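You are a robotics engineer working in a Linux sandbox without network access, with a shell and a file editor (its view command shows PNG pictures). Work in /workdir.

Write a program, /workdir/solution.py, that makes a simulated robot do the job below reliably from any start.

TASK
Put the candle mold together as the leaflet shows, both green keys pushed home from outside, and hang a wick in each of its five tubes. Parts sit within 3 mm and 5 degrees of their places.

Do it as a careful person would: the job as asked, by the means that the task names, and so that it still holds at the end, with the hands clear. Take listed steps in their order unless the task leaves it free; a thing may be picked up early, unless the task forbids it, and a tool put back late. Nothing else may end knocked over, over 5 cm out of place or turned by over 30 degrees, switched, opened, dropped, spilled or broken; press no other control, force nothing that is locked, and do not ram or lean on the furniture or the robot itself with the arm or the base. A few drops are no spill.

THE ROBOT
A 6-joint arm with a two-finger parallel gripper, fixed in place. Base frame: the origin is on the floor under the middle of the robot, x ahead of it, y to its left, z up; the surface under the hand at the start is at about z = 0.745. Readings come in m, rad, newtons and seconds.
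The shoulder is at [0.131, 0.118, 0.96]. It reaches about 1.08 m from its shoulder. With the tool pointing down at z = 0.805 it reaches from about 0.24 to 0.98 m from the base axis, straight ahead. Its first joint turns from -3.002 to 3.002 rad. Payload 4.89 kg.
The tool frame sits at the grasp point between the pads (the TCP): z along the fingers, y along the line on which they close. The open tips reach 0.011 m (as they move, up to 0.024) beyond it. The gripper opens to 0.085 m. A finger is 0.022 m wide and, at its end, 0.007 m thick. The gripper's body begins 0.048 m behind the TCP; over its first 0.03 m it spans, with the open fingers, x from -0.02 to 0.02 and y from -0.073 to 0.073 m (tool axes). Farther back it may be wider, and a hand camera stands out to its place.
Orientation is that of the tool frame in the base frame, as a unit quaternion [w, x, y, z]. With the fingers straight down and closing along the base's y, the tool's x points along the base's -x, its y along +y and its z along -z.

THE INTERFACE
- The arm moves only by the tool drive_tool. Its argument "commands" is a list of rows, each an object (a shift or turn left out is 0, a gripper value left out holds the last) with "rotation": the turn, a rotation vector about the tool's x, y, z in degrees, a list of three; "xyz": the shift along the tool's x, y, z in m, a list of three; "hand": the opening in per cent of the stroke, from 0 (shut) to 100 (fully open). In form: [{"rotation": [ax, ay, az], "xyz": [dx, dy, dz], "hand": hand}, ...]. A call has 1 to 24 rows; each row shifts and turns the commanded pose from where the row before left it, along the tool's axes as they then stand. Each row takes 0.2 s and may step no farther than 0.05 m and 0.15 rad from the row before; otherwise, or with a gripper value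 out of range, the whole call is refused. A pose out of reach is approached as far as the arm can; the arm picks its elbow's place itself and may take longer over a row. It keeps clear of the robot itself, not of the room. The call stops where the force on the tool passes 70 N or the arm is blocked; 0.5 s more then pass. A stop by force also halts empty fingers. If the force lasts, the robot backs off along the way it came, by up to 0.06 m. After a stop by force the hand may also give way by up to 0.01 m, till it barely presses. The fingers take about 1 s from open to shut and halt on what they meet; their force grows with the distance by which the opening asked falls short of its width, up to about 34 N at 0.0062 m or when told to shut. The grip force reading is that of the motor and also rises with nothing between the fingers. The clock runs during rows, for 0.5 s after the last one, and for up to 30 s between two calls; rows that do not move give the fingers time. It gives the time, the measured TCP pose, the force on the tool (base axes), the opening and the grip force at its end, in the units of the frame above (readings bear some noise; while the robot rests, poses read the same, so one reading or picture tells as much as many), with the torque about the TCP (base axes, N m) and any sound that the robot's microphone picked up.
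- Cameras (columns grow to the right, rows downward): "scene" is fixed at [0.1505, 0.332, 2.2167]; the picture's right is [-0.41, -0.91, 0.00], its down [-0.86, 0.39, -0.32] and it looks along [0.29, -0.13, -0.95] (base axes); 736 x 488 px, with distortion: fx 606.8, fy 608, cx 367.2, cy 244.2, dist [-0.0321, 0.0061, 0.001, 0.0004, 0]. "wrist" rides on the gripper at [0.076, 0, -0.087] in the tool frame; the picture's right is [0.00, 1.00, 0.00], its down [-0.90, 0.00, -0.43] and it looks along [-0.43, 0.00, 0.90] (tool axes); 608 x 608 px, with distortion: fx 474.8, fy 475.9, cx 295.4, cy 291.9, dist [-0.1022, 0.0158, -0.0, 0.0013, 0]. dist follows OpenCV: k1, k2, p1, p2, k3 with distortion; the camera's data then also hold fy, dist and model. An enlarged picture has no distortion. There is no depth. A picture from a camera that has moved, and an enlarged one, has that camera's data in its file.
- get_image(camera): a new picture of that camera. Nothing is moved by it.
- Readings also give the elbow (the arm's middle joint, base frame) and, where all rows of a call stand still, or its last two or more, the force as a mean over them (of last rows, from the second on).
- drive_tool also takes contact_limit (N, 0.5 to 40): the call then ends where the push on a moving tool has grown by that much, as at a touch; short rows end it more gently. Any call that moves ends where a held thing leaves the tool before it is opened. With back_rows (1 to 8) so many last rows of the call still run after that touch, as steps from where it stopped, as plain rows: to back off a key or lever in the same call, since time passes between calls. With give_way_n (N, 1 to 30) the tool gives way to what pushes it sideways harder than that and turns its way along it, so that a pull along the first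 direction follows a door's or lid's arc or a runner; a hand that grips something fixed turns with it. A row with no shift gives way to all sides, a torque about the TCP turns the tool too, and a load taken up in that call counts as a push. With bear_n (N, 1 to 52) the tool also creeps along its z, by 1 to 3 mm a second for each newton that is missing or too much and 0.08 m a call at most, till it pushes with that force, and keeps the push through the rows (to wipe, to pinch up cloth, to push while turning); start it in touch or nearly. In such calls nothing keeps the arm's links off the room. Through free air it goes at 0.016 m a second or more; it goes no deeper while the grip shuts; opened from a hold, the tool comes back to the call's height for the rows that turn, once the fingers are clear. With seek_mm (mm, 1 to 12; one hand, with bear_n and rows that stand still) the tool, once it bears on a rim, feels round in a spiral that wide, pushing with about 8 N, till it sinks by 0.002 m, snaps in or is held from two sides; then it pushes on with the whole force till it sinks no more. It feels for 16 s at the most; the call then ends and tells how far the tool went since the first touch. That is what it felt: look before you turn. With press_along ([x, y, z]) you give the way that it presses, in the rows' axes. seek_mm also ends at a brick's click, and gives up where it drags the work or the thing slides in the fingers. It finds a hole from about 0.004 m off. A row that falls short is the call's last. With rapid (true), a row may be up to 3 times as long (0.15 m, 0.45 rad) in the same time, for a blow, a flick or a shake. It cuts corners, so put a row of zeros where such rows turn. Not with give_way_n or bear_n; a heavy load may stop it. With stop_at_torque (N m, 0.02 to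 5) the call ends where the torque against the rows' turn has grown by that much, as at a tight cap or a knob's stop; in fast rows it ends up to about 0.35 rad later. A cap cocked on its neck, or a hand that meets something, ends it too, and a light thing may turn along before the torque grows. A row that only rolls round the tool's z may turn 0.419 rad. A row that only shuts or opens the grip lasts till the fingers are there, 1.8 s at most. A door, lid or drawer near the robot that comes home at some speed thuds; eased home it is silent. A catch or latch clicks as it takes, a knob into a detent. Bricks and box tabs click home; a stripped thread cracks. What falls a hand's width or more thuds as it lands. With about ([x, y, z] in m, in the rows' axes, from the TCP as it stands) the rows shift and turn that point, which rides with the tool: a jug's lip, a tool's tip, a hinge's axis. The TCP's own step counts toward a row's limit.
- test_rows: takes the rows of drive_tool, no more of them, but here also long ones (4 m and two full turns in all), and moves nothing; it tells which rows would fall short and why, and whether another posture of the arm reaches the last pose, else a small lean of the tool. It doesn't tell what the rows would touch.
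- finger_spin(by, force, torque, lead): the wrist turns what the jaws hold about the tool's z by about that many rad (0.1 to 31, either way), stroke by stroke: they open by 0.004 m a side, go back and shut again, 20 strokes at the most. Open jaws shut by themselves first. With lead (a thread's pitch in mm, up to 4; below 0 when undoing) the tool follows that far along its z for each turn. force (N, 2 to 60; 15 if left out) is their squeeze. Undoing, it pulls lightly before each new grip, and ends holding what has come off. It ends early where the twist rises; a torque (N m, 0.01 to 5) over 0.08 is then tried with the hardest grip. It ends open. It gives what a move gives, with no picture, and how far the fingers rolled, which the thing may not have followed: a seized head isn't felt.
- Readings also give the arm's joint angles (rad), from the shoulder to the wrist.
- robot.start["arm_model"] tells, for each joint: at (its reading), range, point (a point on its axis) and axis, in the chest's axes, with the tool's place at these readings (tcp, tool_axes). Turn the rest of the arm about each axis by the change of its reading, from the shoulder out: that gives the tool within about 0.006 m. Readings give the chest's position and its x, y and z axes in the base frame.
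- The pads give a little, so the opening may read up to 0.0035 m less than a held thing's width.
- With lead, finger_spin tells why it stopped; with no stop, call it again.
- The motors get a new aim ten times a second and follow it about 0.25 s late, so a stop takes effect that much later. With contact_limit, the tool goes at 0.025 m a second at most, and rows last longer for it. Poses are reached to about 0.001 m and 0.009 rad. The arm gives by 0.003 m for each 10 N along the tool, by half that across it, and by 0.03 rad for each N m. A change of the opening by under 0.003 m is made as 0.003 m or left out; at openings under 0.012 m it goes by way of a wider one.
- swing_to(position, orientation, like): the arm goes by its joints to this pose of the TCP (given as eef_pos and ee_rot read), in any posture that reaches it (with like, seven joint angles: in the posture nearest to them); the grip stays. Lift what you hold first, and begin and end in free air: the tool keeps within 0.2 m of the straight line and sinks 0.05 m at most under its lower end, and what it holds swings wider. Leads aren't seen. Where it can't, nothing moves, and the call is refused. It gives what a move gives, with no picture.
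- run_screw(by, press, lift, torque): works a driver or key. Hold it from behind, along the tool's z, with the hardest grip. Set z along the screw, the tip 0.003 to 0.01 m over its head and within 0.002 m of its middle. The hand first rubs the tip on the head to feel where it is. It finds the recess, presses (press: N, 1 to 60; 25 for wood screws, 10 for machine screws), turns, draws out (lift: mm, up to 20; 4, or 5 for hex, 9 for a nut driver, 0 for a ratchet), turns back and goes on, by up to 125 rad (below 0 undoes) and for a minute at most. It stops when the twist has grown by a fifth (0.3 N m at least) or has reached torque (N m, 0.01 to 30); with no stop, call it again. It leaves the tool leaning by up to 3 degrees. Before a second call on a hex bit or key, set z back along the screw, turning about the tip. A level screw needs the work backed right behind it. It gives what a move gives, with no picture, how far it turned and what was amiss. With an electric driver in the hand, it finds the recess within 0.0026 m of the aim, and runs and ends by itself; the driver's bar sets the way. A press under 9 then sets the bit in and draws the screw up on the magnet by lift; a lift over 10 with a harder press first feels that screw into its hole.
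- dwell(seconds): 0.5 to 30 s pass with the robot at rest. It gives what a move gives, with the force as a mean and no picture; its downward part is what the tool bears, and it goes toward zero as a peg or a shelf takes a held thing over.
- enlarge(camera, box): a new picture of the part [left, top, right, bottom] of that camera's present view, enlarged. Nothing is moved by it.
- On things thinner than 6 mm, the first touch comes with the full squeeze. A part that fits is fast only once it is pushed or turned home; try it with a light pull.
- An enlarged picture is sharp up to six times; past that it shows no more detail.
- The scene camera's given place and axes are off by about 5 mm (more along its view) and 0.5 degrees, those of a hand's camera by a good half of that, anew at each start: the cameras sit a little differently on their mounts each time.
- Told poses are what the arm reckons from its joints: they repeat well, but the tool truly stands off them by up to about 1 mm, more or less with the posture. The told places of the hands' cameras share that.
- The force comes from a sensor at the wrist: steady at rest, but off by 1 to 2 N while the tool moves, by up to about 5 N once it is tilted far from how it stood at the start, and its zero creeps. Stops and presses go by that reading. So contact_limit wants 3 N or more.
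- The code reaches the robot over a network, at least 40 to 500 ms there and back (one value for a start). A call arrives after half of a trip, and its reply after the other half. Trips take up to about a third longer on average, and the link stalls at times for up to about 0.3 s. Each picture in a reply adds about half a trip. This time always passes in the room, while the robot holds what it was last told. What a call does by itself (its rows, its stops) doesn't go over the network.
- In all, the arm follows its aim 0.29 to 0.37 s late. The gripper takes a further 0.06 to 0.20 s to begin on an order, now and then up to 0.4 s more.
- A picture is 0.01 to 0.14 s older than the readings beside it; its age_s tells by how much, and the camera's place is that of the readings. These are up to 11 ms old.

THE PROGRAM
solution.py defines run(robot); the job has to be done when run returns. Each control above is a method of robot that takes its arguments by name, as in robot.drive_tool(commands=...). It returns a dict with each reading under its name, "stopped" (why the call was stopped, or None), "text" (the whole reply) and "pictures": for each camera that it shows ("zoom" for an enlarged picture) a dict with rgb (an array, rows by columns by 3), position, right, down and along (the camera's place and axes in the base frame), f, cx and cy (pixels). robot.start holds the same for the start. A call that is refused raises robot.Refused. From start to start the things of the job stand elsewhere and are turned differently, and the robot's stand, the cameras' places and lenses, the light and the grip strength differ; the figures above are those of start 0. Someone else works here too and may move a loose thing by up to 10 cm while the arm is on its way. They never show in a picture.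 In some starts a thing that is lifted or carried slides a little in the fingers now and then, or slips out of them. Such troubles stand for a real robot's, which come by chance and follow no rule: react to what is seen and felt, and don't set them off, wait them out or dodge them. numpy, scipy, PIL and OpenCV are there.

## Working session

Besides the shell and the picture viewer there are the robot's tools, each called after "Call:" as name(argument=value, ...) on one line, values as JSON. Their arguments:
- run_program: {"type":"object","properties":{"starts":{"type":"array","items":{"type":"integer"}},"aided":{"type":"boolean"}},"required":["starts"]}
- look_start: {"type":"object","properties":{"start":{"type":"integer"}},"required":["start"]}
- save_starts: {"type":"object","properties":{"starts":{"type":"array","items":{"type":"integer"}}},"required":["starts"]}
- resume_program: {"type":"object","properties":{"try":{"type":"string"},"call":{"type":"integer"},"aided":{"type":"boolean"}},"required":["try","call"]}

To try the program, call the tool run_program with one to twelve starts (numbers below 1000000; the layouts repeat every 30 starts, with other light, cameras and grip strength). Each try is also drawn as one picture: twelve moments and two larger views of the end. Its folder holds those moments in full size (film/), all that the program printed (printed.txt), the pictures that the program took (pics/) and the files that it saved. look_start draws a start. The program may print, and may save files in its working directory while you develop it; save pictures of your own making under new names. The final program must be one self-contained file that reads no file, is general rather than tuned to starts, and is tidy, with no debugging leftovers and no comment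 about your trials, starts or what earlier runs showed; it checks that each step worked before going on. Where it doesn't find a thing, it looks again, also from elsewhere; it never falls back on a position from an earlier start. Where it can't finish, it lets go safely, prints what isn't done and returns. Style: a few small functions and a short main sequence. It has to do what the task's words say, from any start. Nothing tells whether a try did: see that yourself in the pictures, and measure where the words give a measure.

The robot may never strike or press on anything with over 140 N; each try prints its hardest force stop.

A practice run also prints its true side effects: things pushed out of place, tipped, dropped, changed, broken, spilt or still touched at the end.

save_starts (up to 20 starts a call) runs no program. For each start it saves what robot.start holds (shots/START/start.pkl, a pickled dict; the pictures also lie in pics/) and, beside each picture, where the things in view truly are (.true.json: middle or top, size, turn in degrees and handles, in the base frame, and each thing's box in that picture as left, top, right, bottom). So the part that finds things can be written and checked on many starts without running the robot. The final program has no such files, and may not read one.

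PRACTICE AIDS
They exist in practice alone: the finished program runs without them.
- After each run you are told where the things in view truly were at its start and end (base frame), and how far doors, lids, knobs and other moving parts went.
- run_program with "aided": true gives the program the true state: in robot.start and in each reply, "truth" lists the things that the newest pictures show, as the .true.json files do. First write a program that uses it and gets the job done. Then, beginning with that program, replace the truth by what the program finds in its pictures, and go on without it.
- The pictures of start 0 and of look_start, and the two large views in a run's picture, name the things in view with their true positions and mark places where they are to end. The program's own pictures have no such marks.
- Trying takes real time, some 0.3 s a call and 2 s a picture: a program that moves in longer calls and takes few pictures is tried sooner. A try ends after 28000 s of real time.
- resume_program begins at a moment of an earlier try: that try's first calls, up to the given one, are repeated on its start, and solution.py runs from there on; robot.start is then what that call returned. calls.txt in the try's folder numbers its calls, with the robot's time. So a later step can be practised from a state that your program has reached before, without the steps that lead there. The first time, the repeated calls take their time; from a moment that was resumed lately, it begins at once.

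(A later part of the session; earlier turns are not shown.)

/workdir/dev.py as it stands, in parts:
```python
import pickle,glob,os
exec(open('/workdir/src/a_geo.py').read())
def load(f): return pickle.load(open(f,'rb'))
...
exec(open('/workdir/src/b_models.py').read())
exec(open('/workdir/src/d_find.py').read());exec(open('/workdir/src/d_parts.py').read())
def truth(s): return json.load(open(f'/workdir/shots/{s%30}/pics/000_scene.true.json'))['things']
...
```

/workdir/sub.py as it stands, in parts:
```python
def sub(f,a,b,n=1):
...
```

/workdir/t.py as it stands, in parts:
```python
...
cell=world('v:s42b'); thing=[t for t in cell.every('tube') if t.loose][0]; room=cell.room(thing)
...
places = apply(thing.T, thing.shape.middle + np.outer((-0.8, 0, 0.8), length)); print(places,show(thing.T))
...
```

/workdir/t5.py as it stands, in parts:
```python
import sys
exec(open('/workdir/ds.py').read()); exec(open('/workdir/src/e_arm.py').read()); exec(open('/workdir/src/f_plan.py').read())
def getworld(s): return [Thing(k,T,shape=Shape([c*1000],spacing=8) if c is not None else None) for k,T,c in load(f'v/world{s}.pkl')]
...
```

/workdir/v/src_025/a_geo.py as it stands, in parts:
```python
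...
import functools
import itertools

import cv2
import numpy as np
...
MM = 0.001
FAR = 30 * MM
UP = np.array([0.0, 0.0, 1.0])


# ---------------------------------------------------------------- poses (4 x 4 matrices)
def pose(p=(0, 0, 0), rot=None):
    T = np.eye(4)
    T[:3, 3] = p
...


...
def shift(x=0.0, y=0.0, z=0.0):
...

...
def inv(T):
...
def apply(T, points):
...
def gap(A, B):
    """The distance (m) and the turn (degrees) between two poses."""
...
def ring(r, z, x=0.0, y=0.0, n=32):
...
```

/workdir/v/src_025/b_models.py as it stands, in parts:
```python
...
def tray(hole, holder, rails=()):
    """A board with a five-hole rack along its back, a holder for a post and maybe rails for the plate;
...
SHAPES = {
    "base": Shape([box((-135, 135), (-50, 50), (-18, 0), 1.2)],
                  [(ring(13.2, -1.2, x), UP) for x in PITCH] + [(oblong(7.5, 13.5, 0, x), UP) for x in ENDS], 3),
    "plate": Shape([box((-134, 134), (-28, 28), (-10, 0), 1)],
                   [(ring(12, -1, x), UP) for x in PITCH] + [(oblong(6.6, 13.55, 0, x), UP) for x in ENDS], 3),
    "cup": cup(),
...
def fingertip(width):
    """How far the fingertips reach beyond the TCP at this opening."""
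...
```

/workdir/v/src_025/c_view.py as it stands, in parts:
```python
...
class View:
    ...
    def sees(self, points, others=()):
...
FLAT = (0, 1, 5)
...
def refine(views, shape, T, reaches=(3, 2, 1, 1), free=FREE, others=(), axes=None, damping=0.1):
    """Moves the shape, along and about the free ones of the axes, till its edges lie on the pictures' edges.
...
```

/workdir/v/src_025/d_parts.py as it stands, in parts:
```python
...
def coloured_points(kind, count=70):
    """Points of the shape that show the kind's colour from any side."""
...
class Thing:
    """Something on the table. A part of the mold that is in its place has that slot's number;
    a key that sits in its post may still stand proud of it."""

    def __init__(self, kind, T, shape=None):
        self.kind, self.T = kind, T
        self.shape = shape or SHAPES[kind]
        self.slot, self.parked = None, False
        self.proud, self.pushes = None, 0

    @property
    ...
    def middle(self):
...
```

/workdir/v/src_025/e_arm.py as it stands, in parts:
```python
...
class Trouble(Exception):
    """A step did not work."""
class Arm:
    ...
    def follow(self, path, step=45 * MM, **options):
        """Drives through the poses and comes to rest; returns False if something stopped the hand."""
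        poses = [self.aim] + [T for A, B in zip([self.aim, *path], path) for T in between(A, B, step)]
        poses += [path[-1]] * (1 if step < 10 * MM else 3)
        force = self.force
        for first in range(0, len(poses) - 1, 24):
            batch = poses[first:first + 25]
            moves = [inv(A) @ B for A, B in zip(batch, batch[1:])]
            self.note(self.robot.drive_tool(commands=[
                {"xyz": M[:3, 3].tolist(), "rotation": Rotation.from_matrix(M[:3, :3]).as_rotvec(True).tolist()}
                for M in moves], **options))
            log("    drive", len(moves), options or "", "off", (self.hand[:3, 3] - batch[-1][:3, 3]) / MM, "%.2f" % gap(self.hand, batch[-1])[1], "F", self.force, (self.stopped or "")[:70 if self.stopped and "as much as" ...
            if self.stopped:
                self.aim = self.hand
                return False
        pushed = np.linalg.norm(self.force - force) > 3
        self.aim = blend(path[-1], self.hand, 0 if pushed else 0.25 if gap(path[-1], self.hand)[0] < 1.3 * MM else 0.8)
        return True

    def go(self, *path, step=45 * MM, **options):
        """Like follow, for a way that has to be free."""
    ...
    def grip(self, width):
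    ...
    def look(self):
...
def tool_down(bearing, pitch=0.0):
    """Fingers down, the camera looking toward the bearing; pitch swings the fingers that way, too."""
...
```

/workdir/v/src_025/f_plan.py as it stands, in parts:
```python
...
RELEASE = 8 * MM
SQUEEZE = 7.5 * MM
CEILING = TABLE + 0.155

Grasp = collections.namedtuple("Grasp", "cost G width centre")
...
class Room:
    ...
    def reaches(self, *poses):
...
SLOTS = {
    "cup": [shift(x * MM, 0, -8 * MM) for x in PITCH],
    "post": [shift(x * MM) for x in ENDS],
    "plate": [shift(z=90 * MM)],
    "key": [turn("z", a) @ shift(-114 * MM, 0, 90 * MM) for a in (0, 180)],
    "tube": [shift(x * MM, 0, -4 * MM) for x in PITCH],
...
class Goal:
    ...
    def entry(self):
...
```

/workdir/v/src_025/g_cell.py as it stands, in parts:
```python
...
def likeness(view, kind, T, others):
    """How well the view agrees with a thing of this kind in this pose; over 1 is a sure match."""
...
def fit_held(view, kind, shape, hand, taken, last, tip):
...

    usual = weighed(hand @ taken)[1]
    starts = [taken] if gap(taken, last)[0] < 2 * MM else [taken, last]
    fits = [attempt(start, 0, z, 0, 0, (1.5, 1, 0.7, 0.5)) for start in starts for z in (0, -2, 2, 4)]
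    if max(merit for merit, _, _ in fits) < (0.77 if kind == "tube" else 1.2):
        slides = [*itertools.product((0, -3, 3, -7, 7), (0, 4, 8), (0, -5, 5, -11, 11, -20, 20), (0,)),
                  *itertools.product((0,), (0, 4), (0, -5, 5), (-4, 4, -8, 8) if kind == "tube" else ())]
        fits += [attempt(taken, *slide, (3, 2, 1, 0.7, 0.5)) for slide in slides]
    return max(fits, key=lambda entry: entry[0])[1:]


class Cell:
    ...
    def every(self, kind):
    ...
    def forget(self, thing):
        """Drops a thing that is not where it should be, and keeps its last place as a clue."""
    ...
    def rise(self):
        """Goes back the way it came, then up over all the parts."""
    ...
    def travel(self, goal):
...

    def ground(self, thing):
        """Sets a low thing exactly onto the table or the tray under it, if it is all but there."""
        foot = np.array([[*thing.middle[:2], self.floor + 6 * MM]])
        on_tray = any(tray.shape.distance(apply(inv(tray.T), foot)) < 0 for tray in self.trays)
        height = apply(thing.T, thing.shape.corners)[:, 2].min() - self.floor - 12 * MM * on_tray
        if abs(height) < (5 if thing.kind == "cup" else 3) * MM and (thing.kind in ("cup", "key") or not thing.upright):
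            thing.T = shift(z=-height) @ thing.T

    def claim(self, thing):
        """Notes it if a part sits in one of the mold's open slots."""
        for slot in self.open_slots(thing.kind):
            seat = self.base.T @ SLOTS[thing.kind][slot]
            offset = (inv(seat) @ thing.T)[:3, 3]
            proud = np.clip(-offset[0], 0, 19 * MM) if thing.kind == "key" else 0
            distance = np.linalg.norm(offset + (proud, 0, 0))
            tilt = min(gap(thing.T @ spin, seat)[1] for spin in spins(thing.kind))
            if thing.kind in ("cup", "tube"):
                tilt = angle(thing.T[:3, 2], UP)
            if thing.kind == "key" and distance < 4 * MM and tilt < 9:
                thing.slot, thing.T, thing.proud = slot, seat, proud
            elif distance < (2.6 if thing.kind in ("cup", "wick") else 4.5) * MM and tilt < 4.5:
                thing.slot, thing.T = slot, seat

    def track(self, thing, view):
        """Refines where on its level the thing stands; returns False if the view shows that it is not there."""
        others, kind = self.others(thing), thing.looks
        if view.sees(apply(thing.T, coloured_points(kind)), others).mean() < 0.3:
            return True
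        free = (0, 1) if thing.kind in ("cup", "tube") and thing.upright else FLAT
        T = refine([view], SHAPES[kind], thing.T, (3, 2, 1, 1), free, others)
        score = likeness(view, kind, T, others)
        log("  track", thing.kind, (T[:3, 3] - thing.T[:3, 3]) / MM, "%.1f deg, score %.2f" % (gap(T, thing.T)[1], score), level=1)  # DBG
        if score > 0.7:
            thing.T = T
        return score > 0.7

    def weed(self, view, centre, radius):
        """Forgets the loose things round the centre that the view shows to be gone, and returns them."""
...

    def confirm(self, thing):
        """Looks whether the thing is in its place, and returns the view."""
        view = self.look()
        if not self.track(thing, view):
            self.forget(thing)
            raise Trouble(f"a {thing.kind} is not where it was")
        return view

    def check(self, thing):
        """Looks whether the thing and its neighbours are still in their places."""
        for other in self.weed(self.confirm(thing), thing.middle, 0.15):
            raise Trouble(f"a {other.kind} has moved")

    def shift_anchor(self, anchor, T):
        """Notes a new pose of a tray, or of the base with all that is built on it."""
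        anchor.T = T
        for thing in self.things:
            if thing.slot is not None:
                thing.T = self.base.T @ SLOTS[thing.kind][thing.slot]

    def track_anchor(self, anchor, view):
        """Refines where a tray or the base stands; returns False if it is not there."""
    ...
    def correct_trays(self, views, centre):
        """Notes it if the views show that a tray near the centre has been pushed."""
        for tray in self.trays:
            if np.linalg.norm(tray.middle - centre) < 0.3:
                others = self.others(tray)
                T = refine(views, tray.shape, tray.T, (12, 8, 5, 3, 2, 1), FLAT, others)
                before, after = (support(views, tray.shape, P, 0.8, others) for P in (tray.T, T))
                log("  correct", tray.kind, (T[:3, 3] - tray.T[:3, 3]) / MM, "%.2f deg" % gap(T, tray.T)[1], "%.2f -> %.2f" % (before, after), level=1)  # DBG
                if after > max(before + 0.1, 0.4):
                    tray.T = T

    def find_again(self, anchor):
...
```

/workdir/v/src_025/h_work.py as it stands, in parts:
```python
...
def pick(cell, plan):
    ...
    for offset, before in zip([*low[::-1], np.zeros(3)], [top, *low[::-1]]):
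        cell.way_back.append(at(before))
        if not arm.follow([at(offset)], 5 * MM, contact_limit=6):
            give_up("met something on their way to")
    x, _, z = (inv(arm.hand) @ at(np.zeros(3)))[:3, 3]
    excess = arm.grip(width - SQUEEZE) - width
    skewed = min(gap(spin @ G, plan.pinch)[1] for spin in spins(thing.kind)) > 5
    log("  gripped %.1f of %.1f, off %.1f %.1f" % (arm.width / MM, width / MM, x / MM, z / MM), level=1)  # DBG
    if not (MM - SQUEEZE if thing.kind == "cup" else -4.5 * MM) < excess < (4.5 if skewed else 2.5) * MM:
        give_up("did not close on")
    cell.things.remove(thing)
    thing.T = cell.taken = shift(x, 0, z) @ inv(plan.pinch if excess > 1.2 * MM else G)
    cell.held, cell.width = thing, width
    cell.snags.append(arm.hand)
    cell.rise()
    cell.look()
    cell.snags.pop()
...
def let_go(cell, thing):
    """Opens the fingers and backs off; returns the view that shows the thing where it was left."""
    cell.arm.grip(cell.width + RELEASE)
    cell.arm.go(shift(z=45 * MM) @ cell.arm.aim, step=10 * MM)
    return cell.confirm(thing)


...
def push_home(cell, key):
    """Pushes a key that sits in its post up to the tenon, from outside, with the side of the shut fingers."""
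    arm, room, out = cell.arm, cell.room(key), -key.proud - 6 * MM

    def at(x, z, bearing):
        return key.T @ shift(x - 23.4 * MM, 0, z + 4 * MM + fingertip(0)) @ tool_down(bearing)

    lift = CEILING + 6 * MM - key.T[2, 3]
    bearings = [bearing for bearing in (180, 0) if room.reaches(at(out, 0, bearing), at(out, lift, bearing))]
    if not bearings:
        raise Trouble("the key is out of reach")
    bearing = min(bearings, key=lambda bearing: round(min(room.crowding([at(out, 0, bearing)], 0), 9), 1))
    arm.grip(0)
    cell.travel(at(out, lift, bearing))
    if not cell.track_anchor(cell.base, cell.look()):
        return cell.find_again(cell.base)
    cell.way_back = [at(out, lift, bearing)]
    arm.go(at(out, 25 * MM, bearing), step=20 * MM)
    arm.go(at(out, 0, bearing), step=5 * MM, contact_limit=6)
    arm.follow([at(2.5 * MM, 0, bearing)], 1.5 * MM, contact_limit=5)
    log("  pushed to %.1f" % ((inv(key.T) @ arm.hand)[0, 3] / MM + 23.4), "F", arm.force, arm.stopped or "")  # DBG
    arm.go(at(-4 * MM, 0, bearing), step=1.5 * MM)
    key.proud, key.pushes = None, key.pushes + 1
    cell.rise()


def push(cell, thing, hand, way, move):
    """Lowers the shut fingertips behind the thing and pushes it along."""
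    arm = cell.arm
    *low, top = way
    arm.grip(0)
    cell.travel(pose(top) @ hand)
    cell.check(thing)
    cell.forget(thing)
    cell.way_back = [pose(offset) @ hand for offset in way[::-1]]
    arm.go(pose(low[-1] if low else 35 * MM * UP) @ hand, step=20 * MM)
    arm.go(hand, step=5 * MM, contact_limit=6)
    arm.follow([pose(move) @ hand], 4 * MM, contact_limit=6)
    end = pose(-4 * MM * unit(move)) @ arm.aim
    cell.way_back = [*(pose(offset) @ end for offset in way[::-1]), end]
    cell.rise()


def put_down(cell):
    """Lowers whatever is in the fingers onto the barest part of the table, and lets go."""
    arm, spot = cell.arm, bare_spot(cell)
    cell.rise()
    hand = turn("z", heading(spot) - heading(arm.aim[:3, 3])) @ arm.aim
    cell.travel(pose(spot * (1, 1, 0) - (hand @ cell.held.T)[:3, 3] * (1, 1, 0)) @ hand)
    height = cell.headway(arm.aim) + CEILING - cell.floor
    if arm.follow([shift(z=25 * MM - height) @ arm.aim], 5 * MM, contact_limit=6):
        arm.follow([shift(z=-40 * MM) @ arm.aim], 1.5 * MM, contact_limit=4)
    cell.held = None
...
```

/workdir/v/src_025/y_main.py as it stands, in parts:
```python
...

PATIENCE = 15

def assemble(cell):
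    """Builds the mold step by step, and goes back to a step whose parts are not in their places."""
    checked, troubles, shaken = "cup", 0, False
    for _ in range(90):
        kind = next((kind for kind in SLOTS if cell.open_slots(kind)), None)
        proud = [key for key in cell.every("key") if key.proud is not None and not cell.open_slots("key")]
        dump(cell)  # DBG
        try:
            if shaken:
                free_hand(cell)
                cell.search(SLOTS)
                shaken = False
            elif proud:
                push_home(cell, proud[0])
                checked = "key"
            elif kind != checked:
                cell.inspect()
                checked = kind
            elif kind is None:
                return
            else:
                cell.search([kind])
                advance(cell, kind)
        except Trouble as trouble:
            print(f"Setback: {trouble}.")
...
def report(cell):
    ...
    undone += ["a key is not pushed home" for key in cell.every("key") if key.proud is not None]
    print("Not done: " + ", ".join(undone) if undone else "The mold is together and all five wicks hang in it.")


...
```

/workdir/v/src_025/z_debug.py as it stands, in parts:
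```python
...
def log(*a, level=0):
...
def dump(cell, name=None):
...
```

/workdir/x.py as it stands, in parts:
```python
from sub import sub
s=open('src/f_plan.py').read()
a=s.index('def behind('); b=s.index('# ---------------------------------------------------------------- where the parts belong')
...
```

```bash
cd /workdir; export OMP_NUM_THREADS=1 OPENBLAS_NUM_THREADS=1
cp v/src_023/h_work.py src/h_work.py
python3 - <<'E'
from sub import sub
sub('h_work.py','''excess < (4.5 if skewed else 2.5) * MM:''','''excess < (7 if skewed else 2.5) * MM:''')
sub('h_work.py','''    key.proud, key.pushes = None, key.pushes + 1
    cell.rise()
''','''    key.proud, key.pushes = None, key.pushes + 1
    cell.rise()


def centre_wick(cell, wick):
    """Looks down on a wick in its tube; one that hangs off the middle is taken by its toggle and shifted there."""
    arm, room, over = cell.arm, cell.room(caution=False), shift(z=45 * MM)
    tube = next(tube for tube in cell.every("tube") if tube.slot == wick.slot)
    holds = [shift(z=3.5 * MM + fingertip(TOGGLE)) @ tool_down(bearing) for bearing in (0, 180)]
    G = min(holds, key=lambda G: (not room.reaches(over @ wick.T @ G), gap(wick.T @ G, arm.hand)[1]))
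    arm.grip(TOGGLE + RELEASE)
    cell.travel(over @ wick.T @ G)
    view = cell.look()
    if not cell.track_anchor(cell.base, view):
        return cell.find_again(cell.base)
    seat = pose((cell.measure(tube, view)[1] - tube.T)[:3, 3].clip(-2 * MM, 2 * MM) / 2) @ wick.T
    cell.confirm(wick, view)
    distance, rotation = gap(seat, wick.T)
    log("  centre: wick", wick.slot, (inv(cell.base.T) @ wick.T)[:2, 3] / MM, "miss", (seat - wick.T)[:2, 3] / MM, "%.1f deg" % rotation)  # DBG
    wick.centred = distance < (1.3 + 0.3 * wick.pushes) * MM and rotation < 2.5 + 0.5 * wick.pushes
    if not wick.centred:
        arm.go(pose((wick.T - seat)[:3, 3]) @ seat @ G, step=5 * MM, contact_limit=6)
        hand = pose((seat - wick.T)[:3, 3]) @ arm.hand
        arm.grip(TOGGLE - SQUEEZE)
        arm.follow([shift(z=4 * MM) @ hand], 1.5 * MM)
        arm.follow([hand], 1.5 * MM, contact_limit=4)
        arm.grip(TOGGLE + RELEASE)
        arm.go(over @ arm.aim, step=10 * MM)
        wick.pushes += 1
''')
sub('f_plan.py','''SQUEEZE = 7.5 * MM
''','''SQUEEZE = 7.5 * MM
TOGGLE = 9 * MM
''')
sub('d_parts.py','''    a key that sits in its post may still stand proud of it."""''','''    a key that sits in its post may still stand proud of it, and a wick may hang off the middle of its tube."""''')
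sub('d_parts.py','''        self.proud, self.pushes = None, 0''','''        self.proud, self.centred, self.pushes = None, False, 0''')
sub('g_cell.py','''    def ground(self, thing):
        """Sets a low thing exactly onto the table or the tray under it, if it is all but there."""
        foot = np.array([[*thing.middle[:2], self.floor + 6 * MM]])
        on_tray = any(tray.shape.distance(apply(inv(tray.T), foot)) < 0 for tray in self.trays)
''','''    def is_on(self, thing, tray):
        return tray.shape.distance(apply(inv(tray.T), [[*thing.middle[:2], self.floor + 6 * MM]]))[0] < 0

    def ground(self, thing):
        """Sets a low thing exactly onto the table or the tray under it, if it is all but there."""
        on_tray = any(self.is_on(thing, tray) for tray in self.trays)
''')
sub('g_cell.py','''(2.6 if thing.kind in ("cup", "wick") else 4.5)''','''(2.6 if thing.kind == "cup" else 4.5)''')
sub('g_cell.py','''    def track(self, thing, view):
        """Refines where on its level the thing stands; returns False if the view shows that it is not there."""
        others, kind = self.others(thing), thing.looks
        if view.sees(apply(thing.T, coloured_points(kind)), others).mean() < 0.3:
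            return True
        free = (0, 1) if thing.kind in ("cup", "tube") and thing.upright else FLAT
        T = refine([view], SHAPES[kind], thing.T, (3, 2, 1, 1), free, others)
        score = likeness(view, kind, T, others)
        log("  track", thing.kind, (T[:3, 3] - thing.T[:3, 3]) / MM, "%.1f deg, score %.2f" % (gap(T, thing.T)[1], score), level=1)  # DBG
        if score > 0.7:
            thing.T = T
        return score > 0.7
''','''    def measure(self, thing, view):
        """How well the view shows the thing, and where on its level; a doubtful match is tried from round about."""
        others, kind = self.others(thing), thing.looks
        free = (0, 1) if thing.kind in ("cup", "tube") and thing.upright else FLAT

        def attempt(offset):
            T = refine([view], SHAPES[kind], pose(offset) @ thing.T, (3, 2, 1, 1), free, others)
            return likeness(view, kind, T, others), T

        score, T = attempt(np.zeros(3))
        rivals = [attempt(offset) for far in (4, 9) for offset in ring(far * MM, 0, n=8) if score < 1.1]
        return max([(score, T), *(rival for rival in rivals if rival[0] > max(score + 0.15, 1.05))], key=first)
''')
sub('g_cell.py','''    def confirm(self, thing):
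        """Looks whether the thing is in its place, and returns the view."""
        view = self.look()
        if not self.track(thing, view):
            self.forget(thing)
            raise Trouble(f"a {thing.kind} is not where it was")
        return view

    def check(self, thing):
        """Looks whether the thing and its neighbours are still in their places."""
        for other in self.weed(self.confirm(thing), thing.middle, 0.15):
            raise Trouble(f"a {other.kind} has moved")

    def shift_anchor(self, anchor, T):
        """Notes a new pose of a tray, or of the base with all that is built on it."""
        anchor.T = T
        for thing in self.things:
            if thing.slot is not None:
                thing.T = self.base.T @ SLOTS[thing.kind][thing.slot]
''','''    def confirm(self, thing, view):
        """Refines where the thing stands, unless it is hidden; forgets it if the view shows that it is not there."""
        if view.sees(apply(thing.T, coloured_points(thing.looks)), self.others(thing)).mean() > 0.3:
            score, T = self.measure(thing, view)
            log("  track", thing.kind, (T[:3, 3] - thing.T[:3, 3]) / MM, "%.1f deg, score %.2f" % (gap(T, thing.T)[1], score), level=1)  # DBG
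            if score < 0.7:
                self.forget(thing)
                raise Trouble(f"a {thing.kind} is not where it was")
            thing.T = T

    def check(self, thing):
        """Looks whether the thing and its neighbours are still in their places."""
        view, before = self.look(), thing.middle
        self.confirm(thing, view)
        moved = [thing] if np.linalg.norm(thing.middle - before) > 5 * MM else self.weed(view, thing.middle, 0.15)
        if moved:
            raise Trouble(f"a {moved[0].kind} has moved")

    def shift_anchor(self, anchor, T):
        """Notes a new pose of a tray or of the base, with all that is on it."""
        for thing in self.things:
            if anchor is self.base and thing.slot is not None:
                thing.T = T @ SLOTS[thing.kind][thing.slot]
            elif anchor is not self.base and thing.loose and self.is_on(thing, anchor):
                thing.T = T @ inv(anchor.T) @ thing.T
        anchor.T = T
''')
sub('g_cell.py','''                    tray.T = T
''','''                    self.shift_anchor(tray, T)
''')
sub('g_cell.py','''    return max(fits, key=lambda entry: entry[0])[1:]''','''    return max(fits, key=first)[1:]''')
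sub('a_geo.py','''import itertools
''','''import itertools
import operator
''')
sub('a_geo.py','''UP = np.array([0.0, 0.0, 1.0])
''','''UP = np.array([0.0, 0.0, 1.0])
first = operator.itemgetter(0)
''')
sub('h_work.py','''    cell.confirm(thing)
''','''    cell.confirm(thing, cell.look())
''')
sub('e_arm.py','''        for first in range(0, len(poses) - 1, 24):
            batch = poses[first:first + 25]''','''        for begin in range(0, len(poses) - 1, 24):
            batch = poses[begin:begin + 25]''')
sub('y_main.py','''PATIENCE = 15''','''PATIENCE = 20''')
sub('y_main.py','''range(90)''','''range(130)''')
sub('y_main.py','''        dump(cell)  # DBG
        try:''','''        unchecked = [wick for wick in cell.every("wick") if not wick.centred and kind is None]
        dump(cell)  # DBG
        try:''')
sub('y_main.py','''                checked = "key"
''','''                checked = "key"
            elif unchecked:
                centre_wick(cell, min(unchecked, key=lambda wick: np.linalg.norm(wick.middle - cell.arm.hand[:3, 3])))
                checked = "wick"
''')
sub('y_main.py','''    print("Not done: "''','''    undone += ["a wick may hang off the middle" for wick in cell.every("wick") if not wick.loose and not wick.centred]
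    print("Not done: "''')
E
grep -n "\.track(\|\bfirst\b" src/*.py v/chaos.py | cut -c1-140; ./build.sh; cat rd.py
```

```text
src/a_geo.py:17:first = operator.itemgetter(0)
src/d_find.py:46:    """The pose of the base or of a tray and its support, searched for in the first view."""
src/d_parts.py:76:    """Poses near the seed, each improved by trial till its points lie on the colour; the best first."""
src/f_plan.py:38:    """Poses of the hand in the frame of a thing of this kind, those with the most pad on it first."""
src/f_plan.py:169:    """Ways to take a thing from its place, as offsets: straight up or, where that is barred, first sideways."""
src/g_cell.py:46:    return max(fits, key=first)[1:]
src/g_cell.py:218:        """Looks for missing things, first where they were last, then all over the table, till the kinds are complete."""
src/g_cell.py:272:        return max([(score, T), *(rival for rival in rivals if rival[0] > max(score + 0.15, 1.05))], key=first)
src/h_work.py:298:    """Tries for the next move that brings a thing of this kind nearer to the mold, the simplest and safest first."""
# helpers for looking into a run offline
import glob,json,os,sys
for f in sorted(glob.glob('/workdir/src/[a-z]_*.py')): exec(open(f).read())
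np.set_printoptions(precision=2,suppress=True,linewidth=200)
def load(f): return pickle.load(open(f,'rb'))
def rundir(r): return '/workdir/v' if r=='v' else (glob.glob(f'/workdir/runs/{r}') or glob.glob(f'/workdir/runs/{r}*'))[0]
def state(r,name='survey'):
    D=load(f'{rundir(r)}/{name}.pkl'); W=[]
    for k,T,c,slot in D['things']:
        t=Thing(k,frame(T[:3,3],T[:3,2],T[:3,0]),Shape([c*1000],spacing=8) if c is not None else None); t.slot=slot; W.append(t)
    D['W']=W; return D
def rview(r,n,D,width=None):
    f=picfile(r,n)[:-4]; P=json.load(open(f+'.json')); P['rgb']=cv2.imread(f+'.png')[:,:,::-1]
    v=View(P,D['mount'],D['wood']); v.hand=v.told@inv(LENS)
    if width: v.blinds=[(hand_at(width,True).grown(1.5*MM),v.hand)]
    return v
def draw(view,items,k=1,crop=None,gamma=0.7):
    im=(255*(view.rgb[:,:,::-1]/255.)**gamma).astype(np.uint8); im=cv2.resize(im,None,fx=k,fy=k,interpolation=cv2.INTER_CUBIC)
    for j,(shape,T) in enumerate(items):
        idx=visible_edges(view,shape,T)
        for u in view.project(apply(T,shape.points[idx])):
            u=(u+0.5)*k-0.5; cv2.circle(im,(int(u[0]*16),int(u[1]*16)),12,[(255,255,0),(0,255,0),(255,0,255),(255,0,0)][j%4],-1,cv2.LINE_AA,4)
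    if crop: l,t,r,b=(int(x*k) for x in crop); im=im[t:b,l:r]
    return im
def show(T): return '%s rpy %s'%(np.round(T[:3,3]*1000,1),np.round(Rotation.from_matrix(T[:3,:3]).as_euler('xyz',degrees=True),1))
def tile(ims,cols):
    H=max(i.shape[0] for i in ims);W=max(i.shape[1] for i in ims)
    out=[cv2.copyMakeBorder(i,0,H-i.shape[0],0,W-i.shape[1],0) for i in ims]
    while len(out)>cols and len(out)%cols: out.append(out[0]*0)
    return np.vstack([np.hstack(out[i:i+cols]) for i in range(0,len(out),cols)])

def picfile(r,n):
    d=rundir(r); calls=[int(l.split()[0]) for l in open(d+'/calls.txt') if 'get_image' in l]
    fs=sorted(glob.glob(d+'/pics/*wrist.png'),key=lambda f:int(os.path.basename(f).split('_')[0]))
    m=dict(zip(calls[::-1],fs[::-1])); return m[n] if n in m else m[n-1]
```

```bash
cd /workdir; ls; ls runs | tail; wc -l src/*.py solution.py
```

```text
all.sh
build.sh
collect.py
dev.py
ds.py
lib0.py
log.txt
meas.py
mkres.py
mont.py
pics
pv.py
rd.py
runs
sheet.py
shots
solution.py
src
start0
sub.py
t.py
t1.py
t10.py
t11.py
t2.py
t3.py
t4.py
t5.py
t6.py
t7.py
t8.py
t9.py
top.py
tr.py
v
x.py
x1.py
x2.py
x3.py
x4.py
025_start74
025_start75
025_start76
025_start77
025_start78
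025_start79
025_start80
025_start81
025_start82
025_start83
   174 src/a_geo.py
    92 src/b_models.py
   194 src/c_view.py
    57 src/d_find.py
   342 src/d_parts.py
   144 src/e_arm.py
   385 src/f_plan.py
   376 src/g_cell.py
   354 src/h_work.py
    61 src/y_main.py
    35 src/z_debug.py
  2214 solution.py
  4428 total
```

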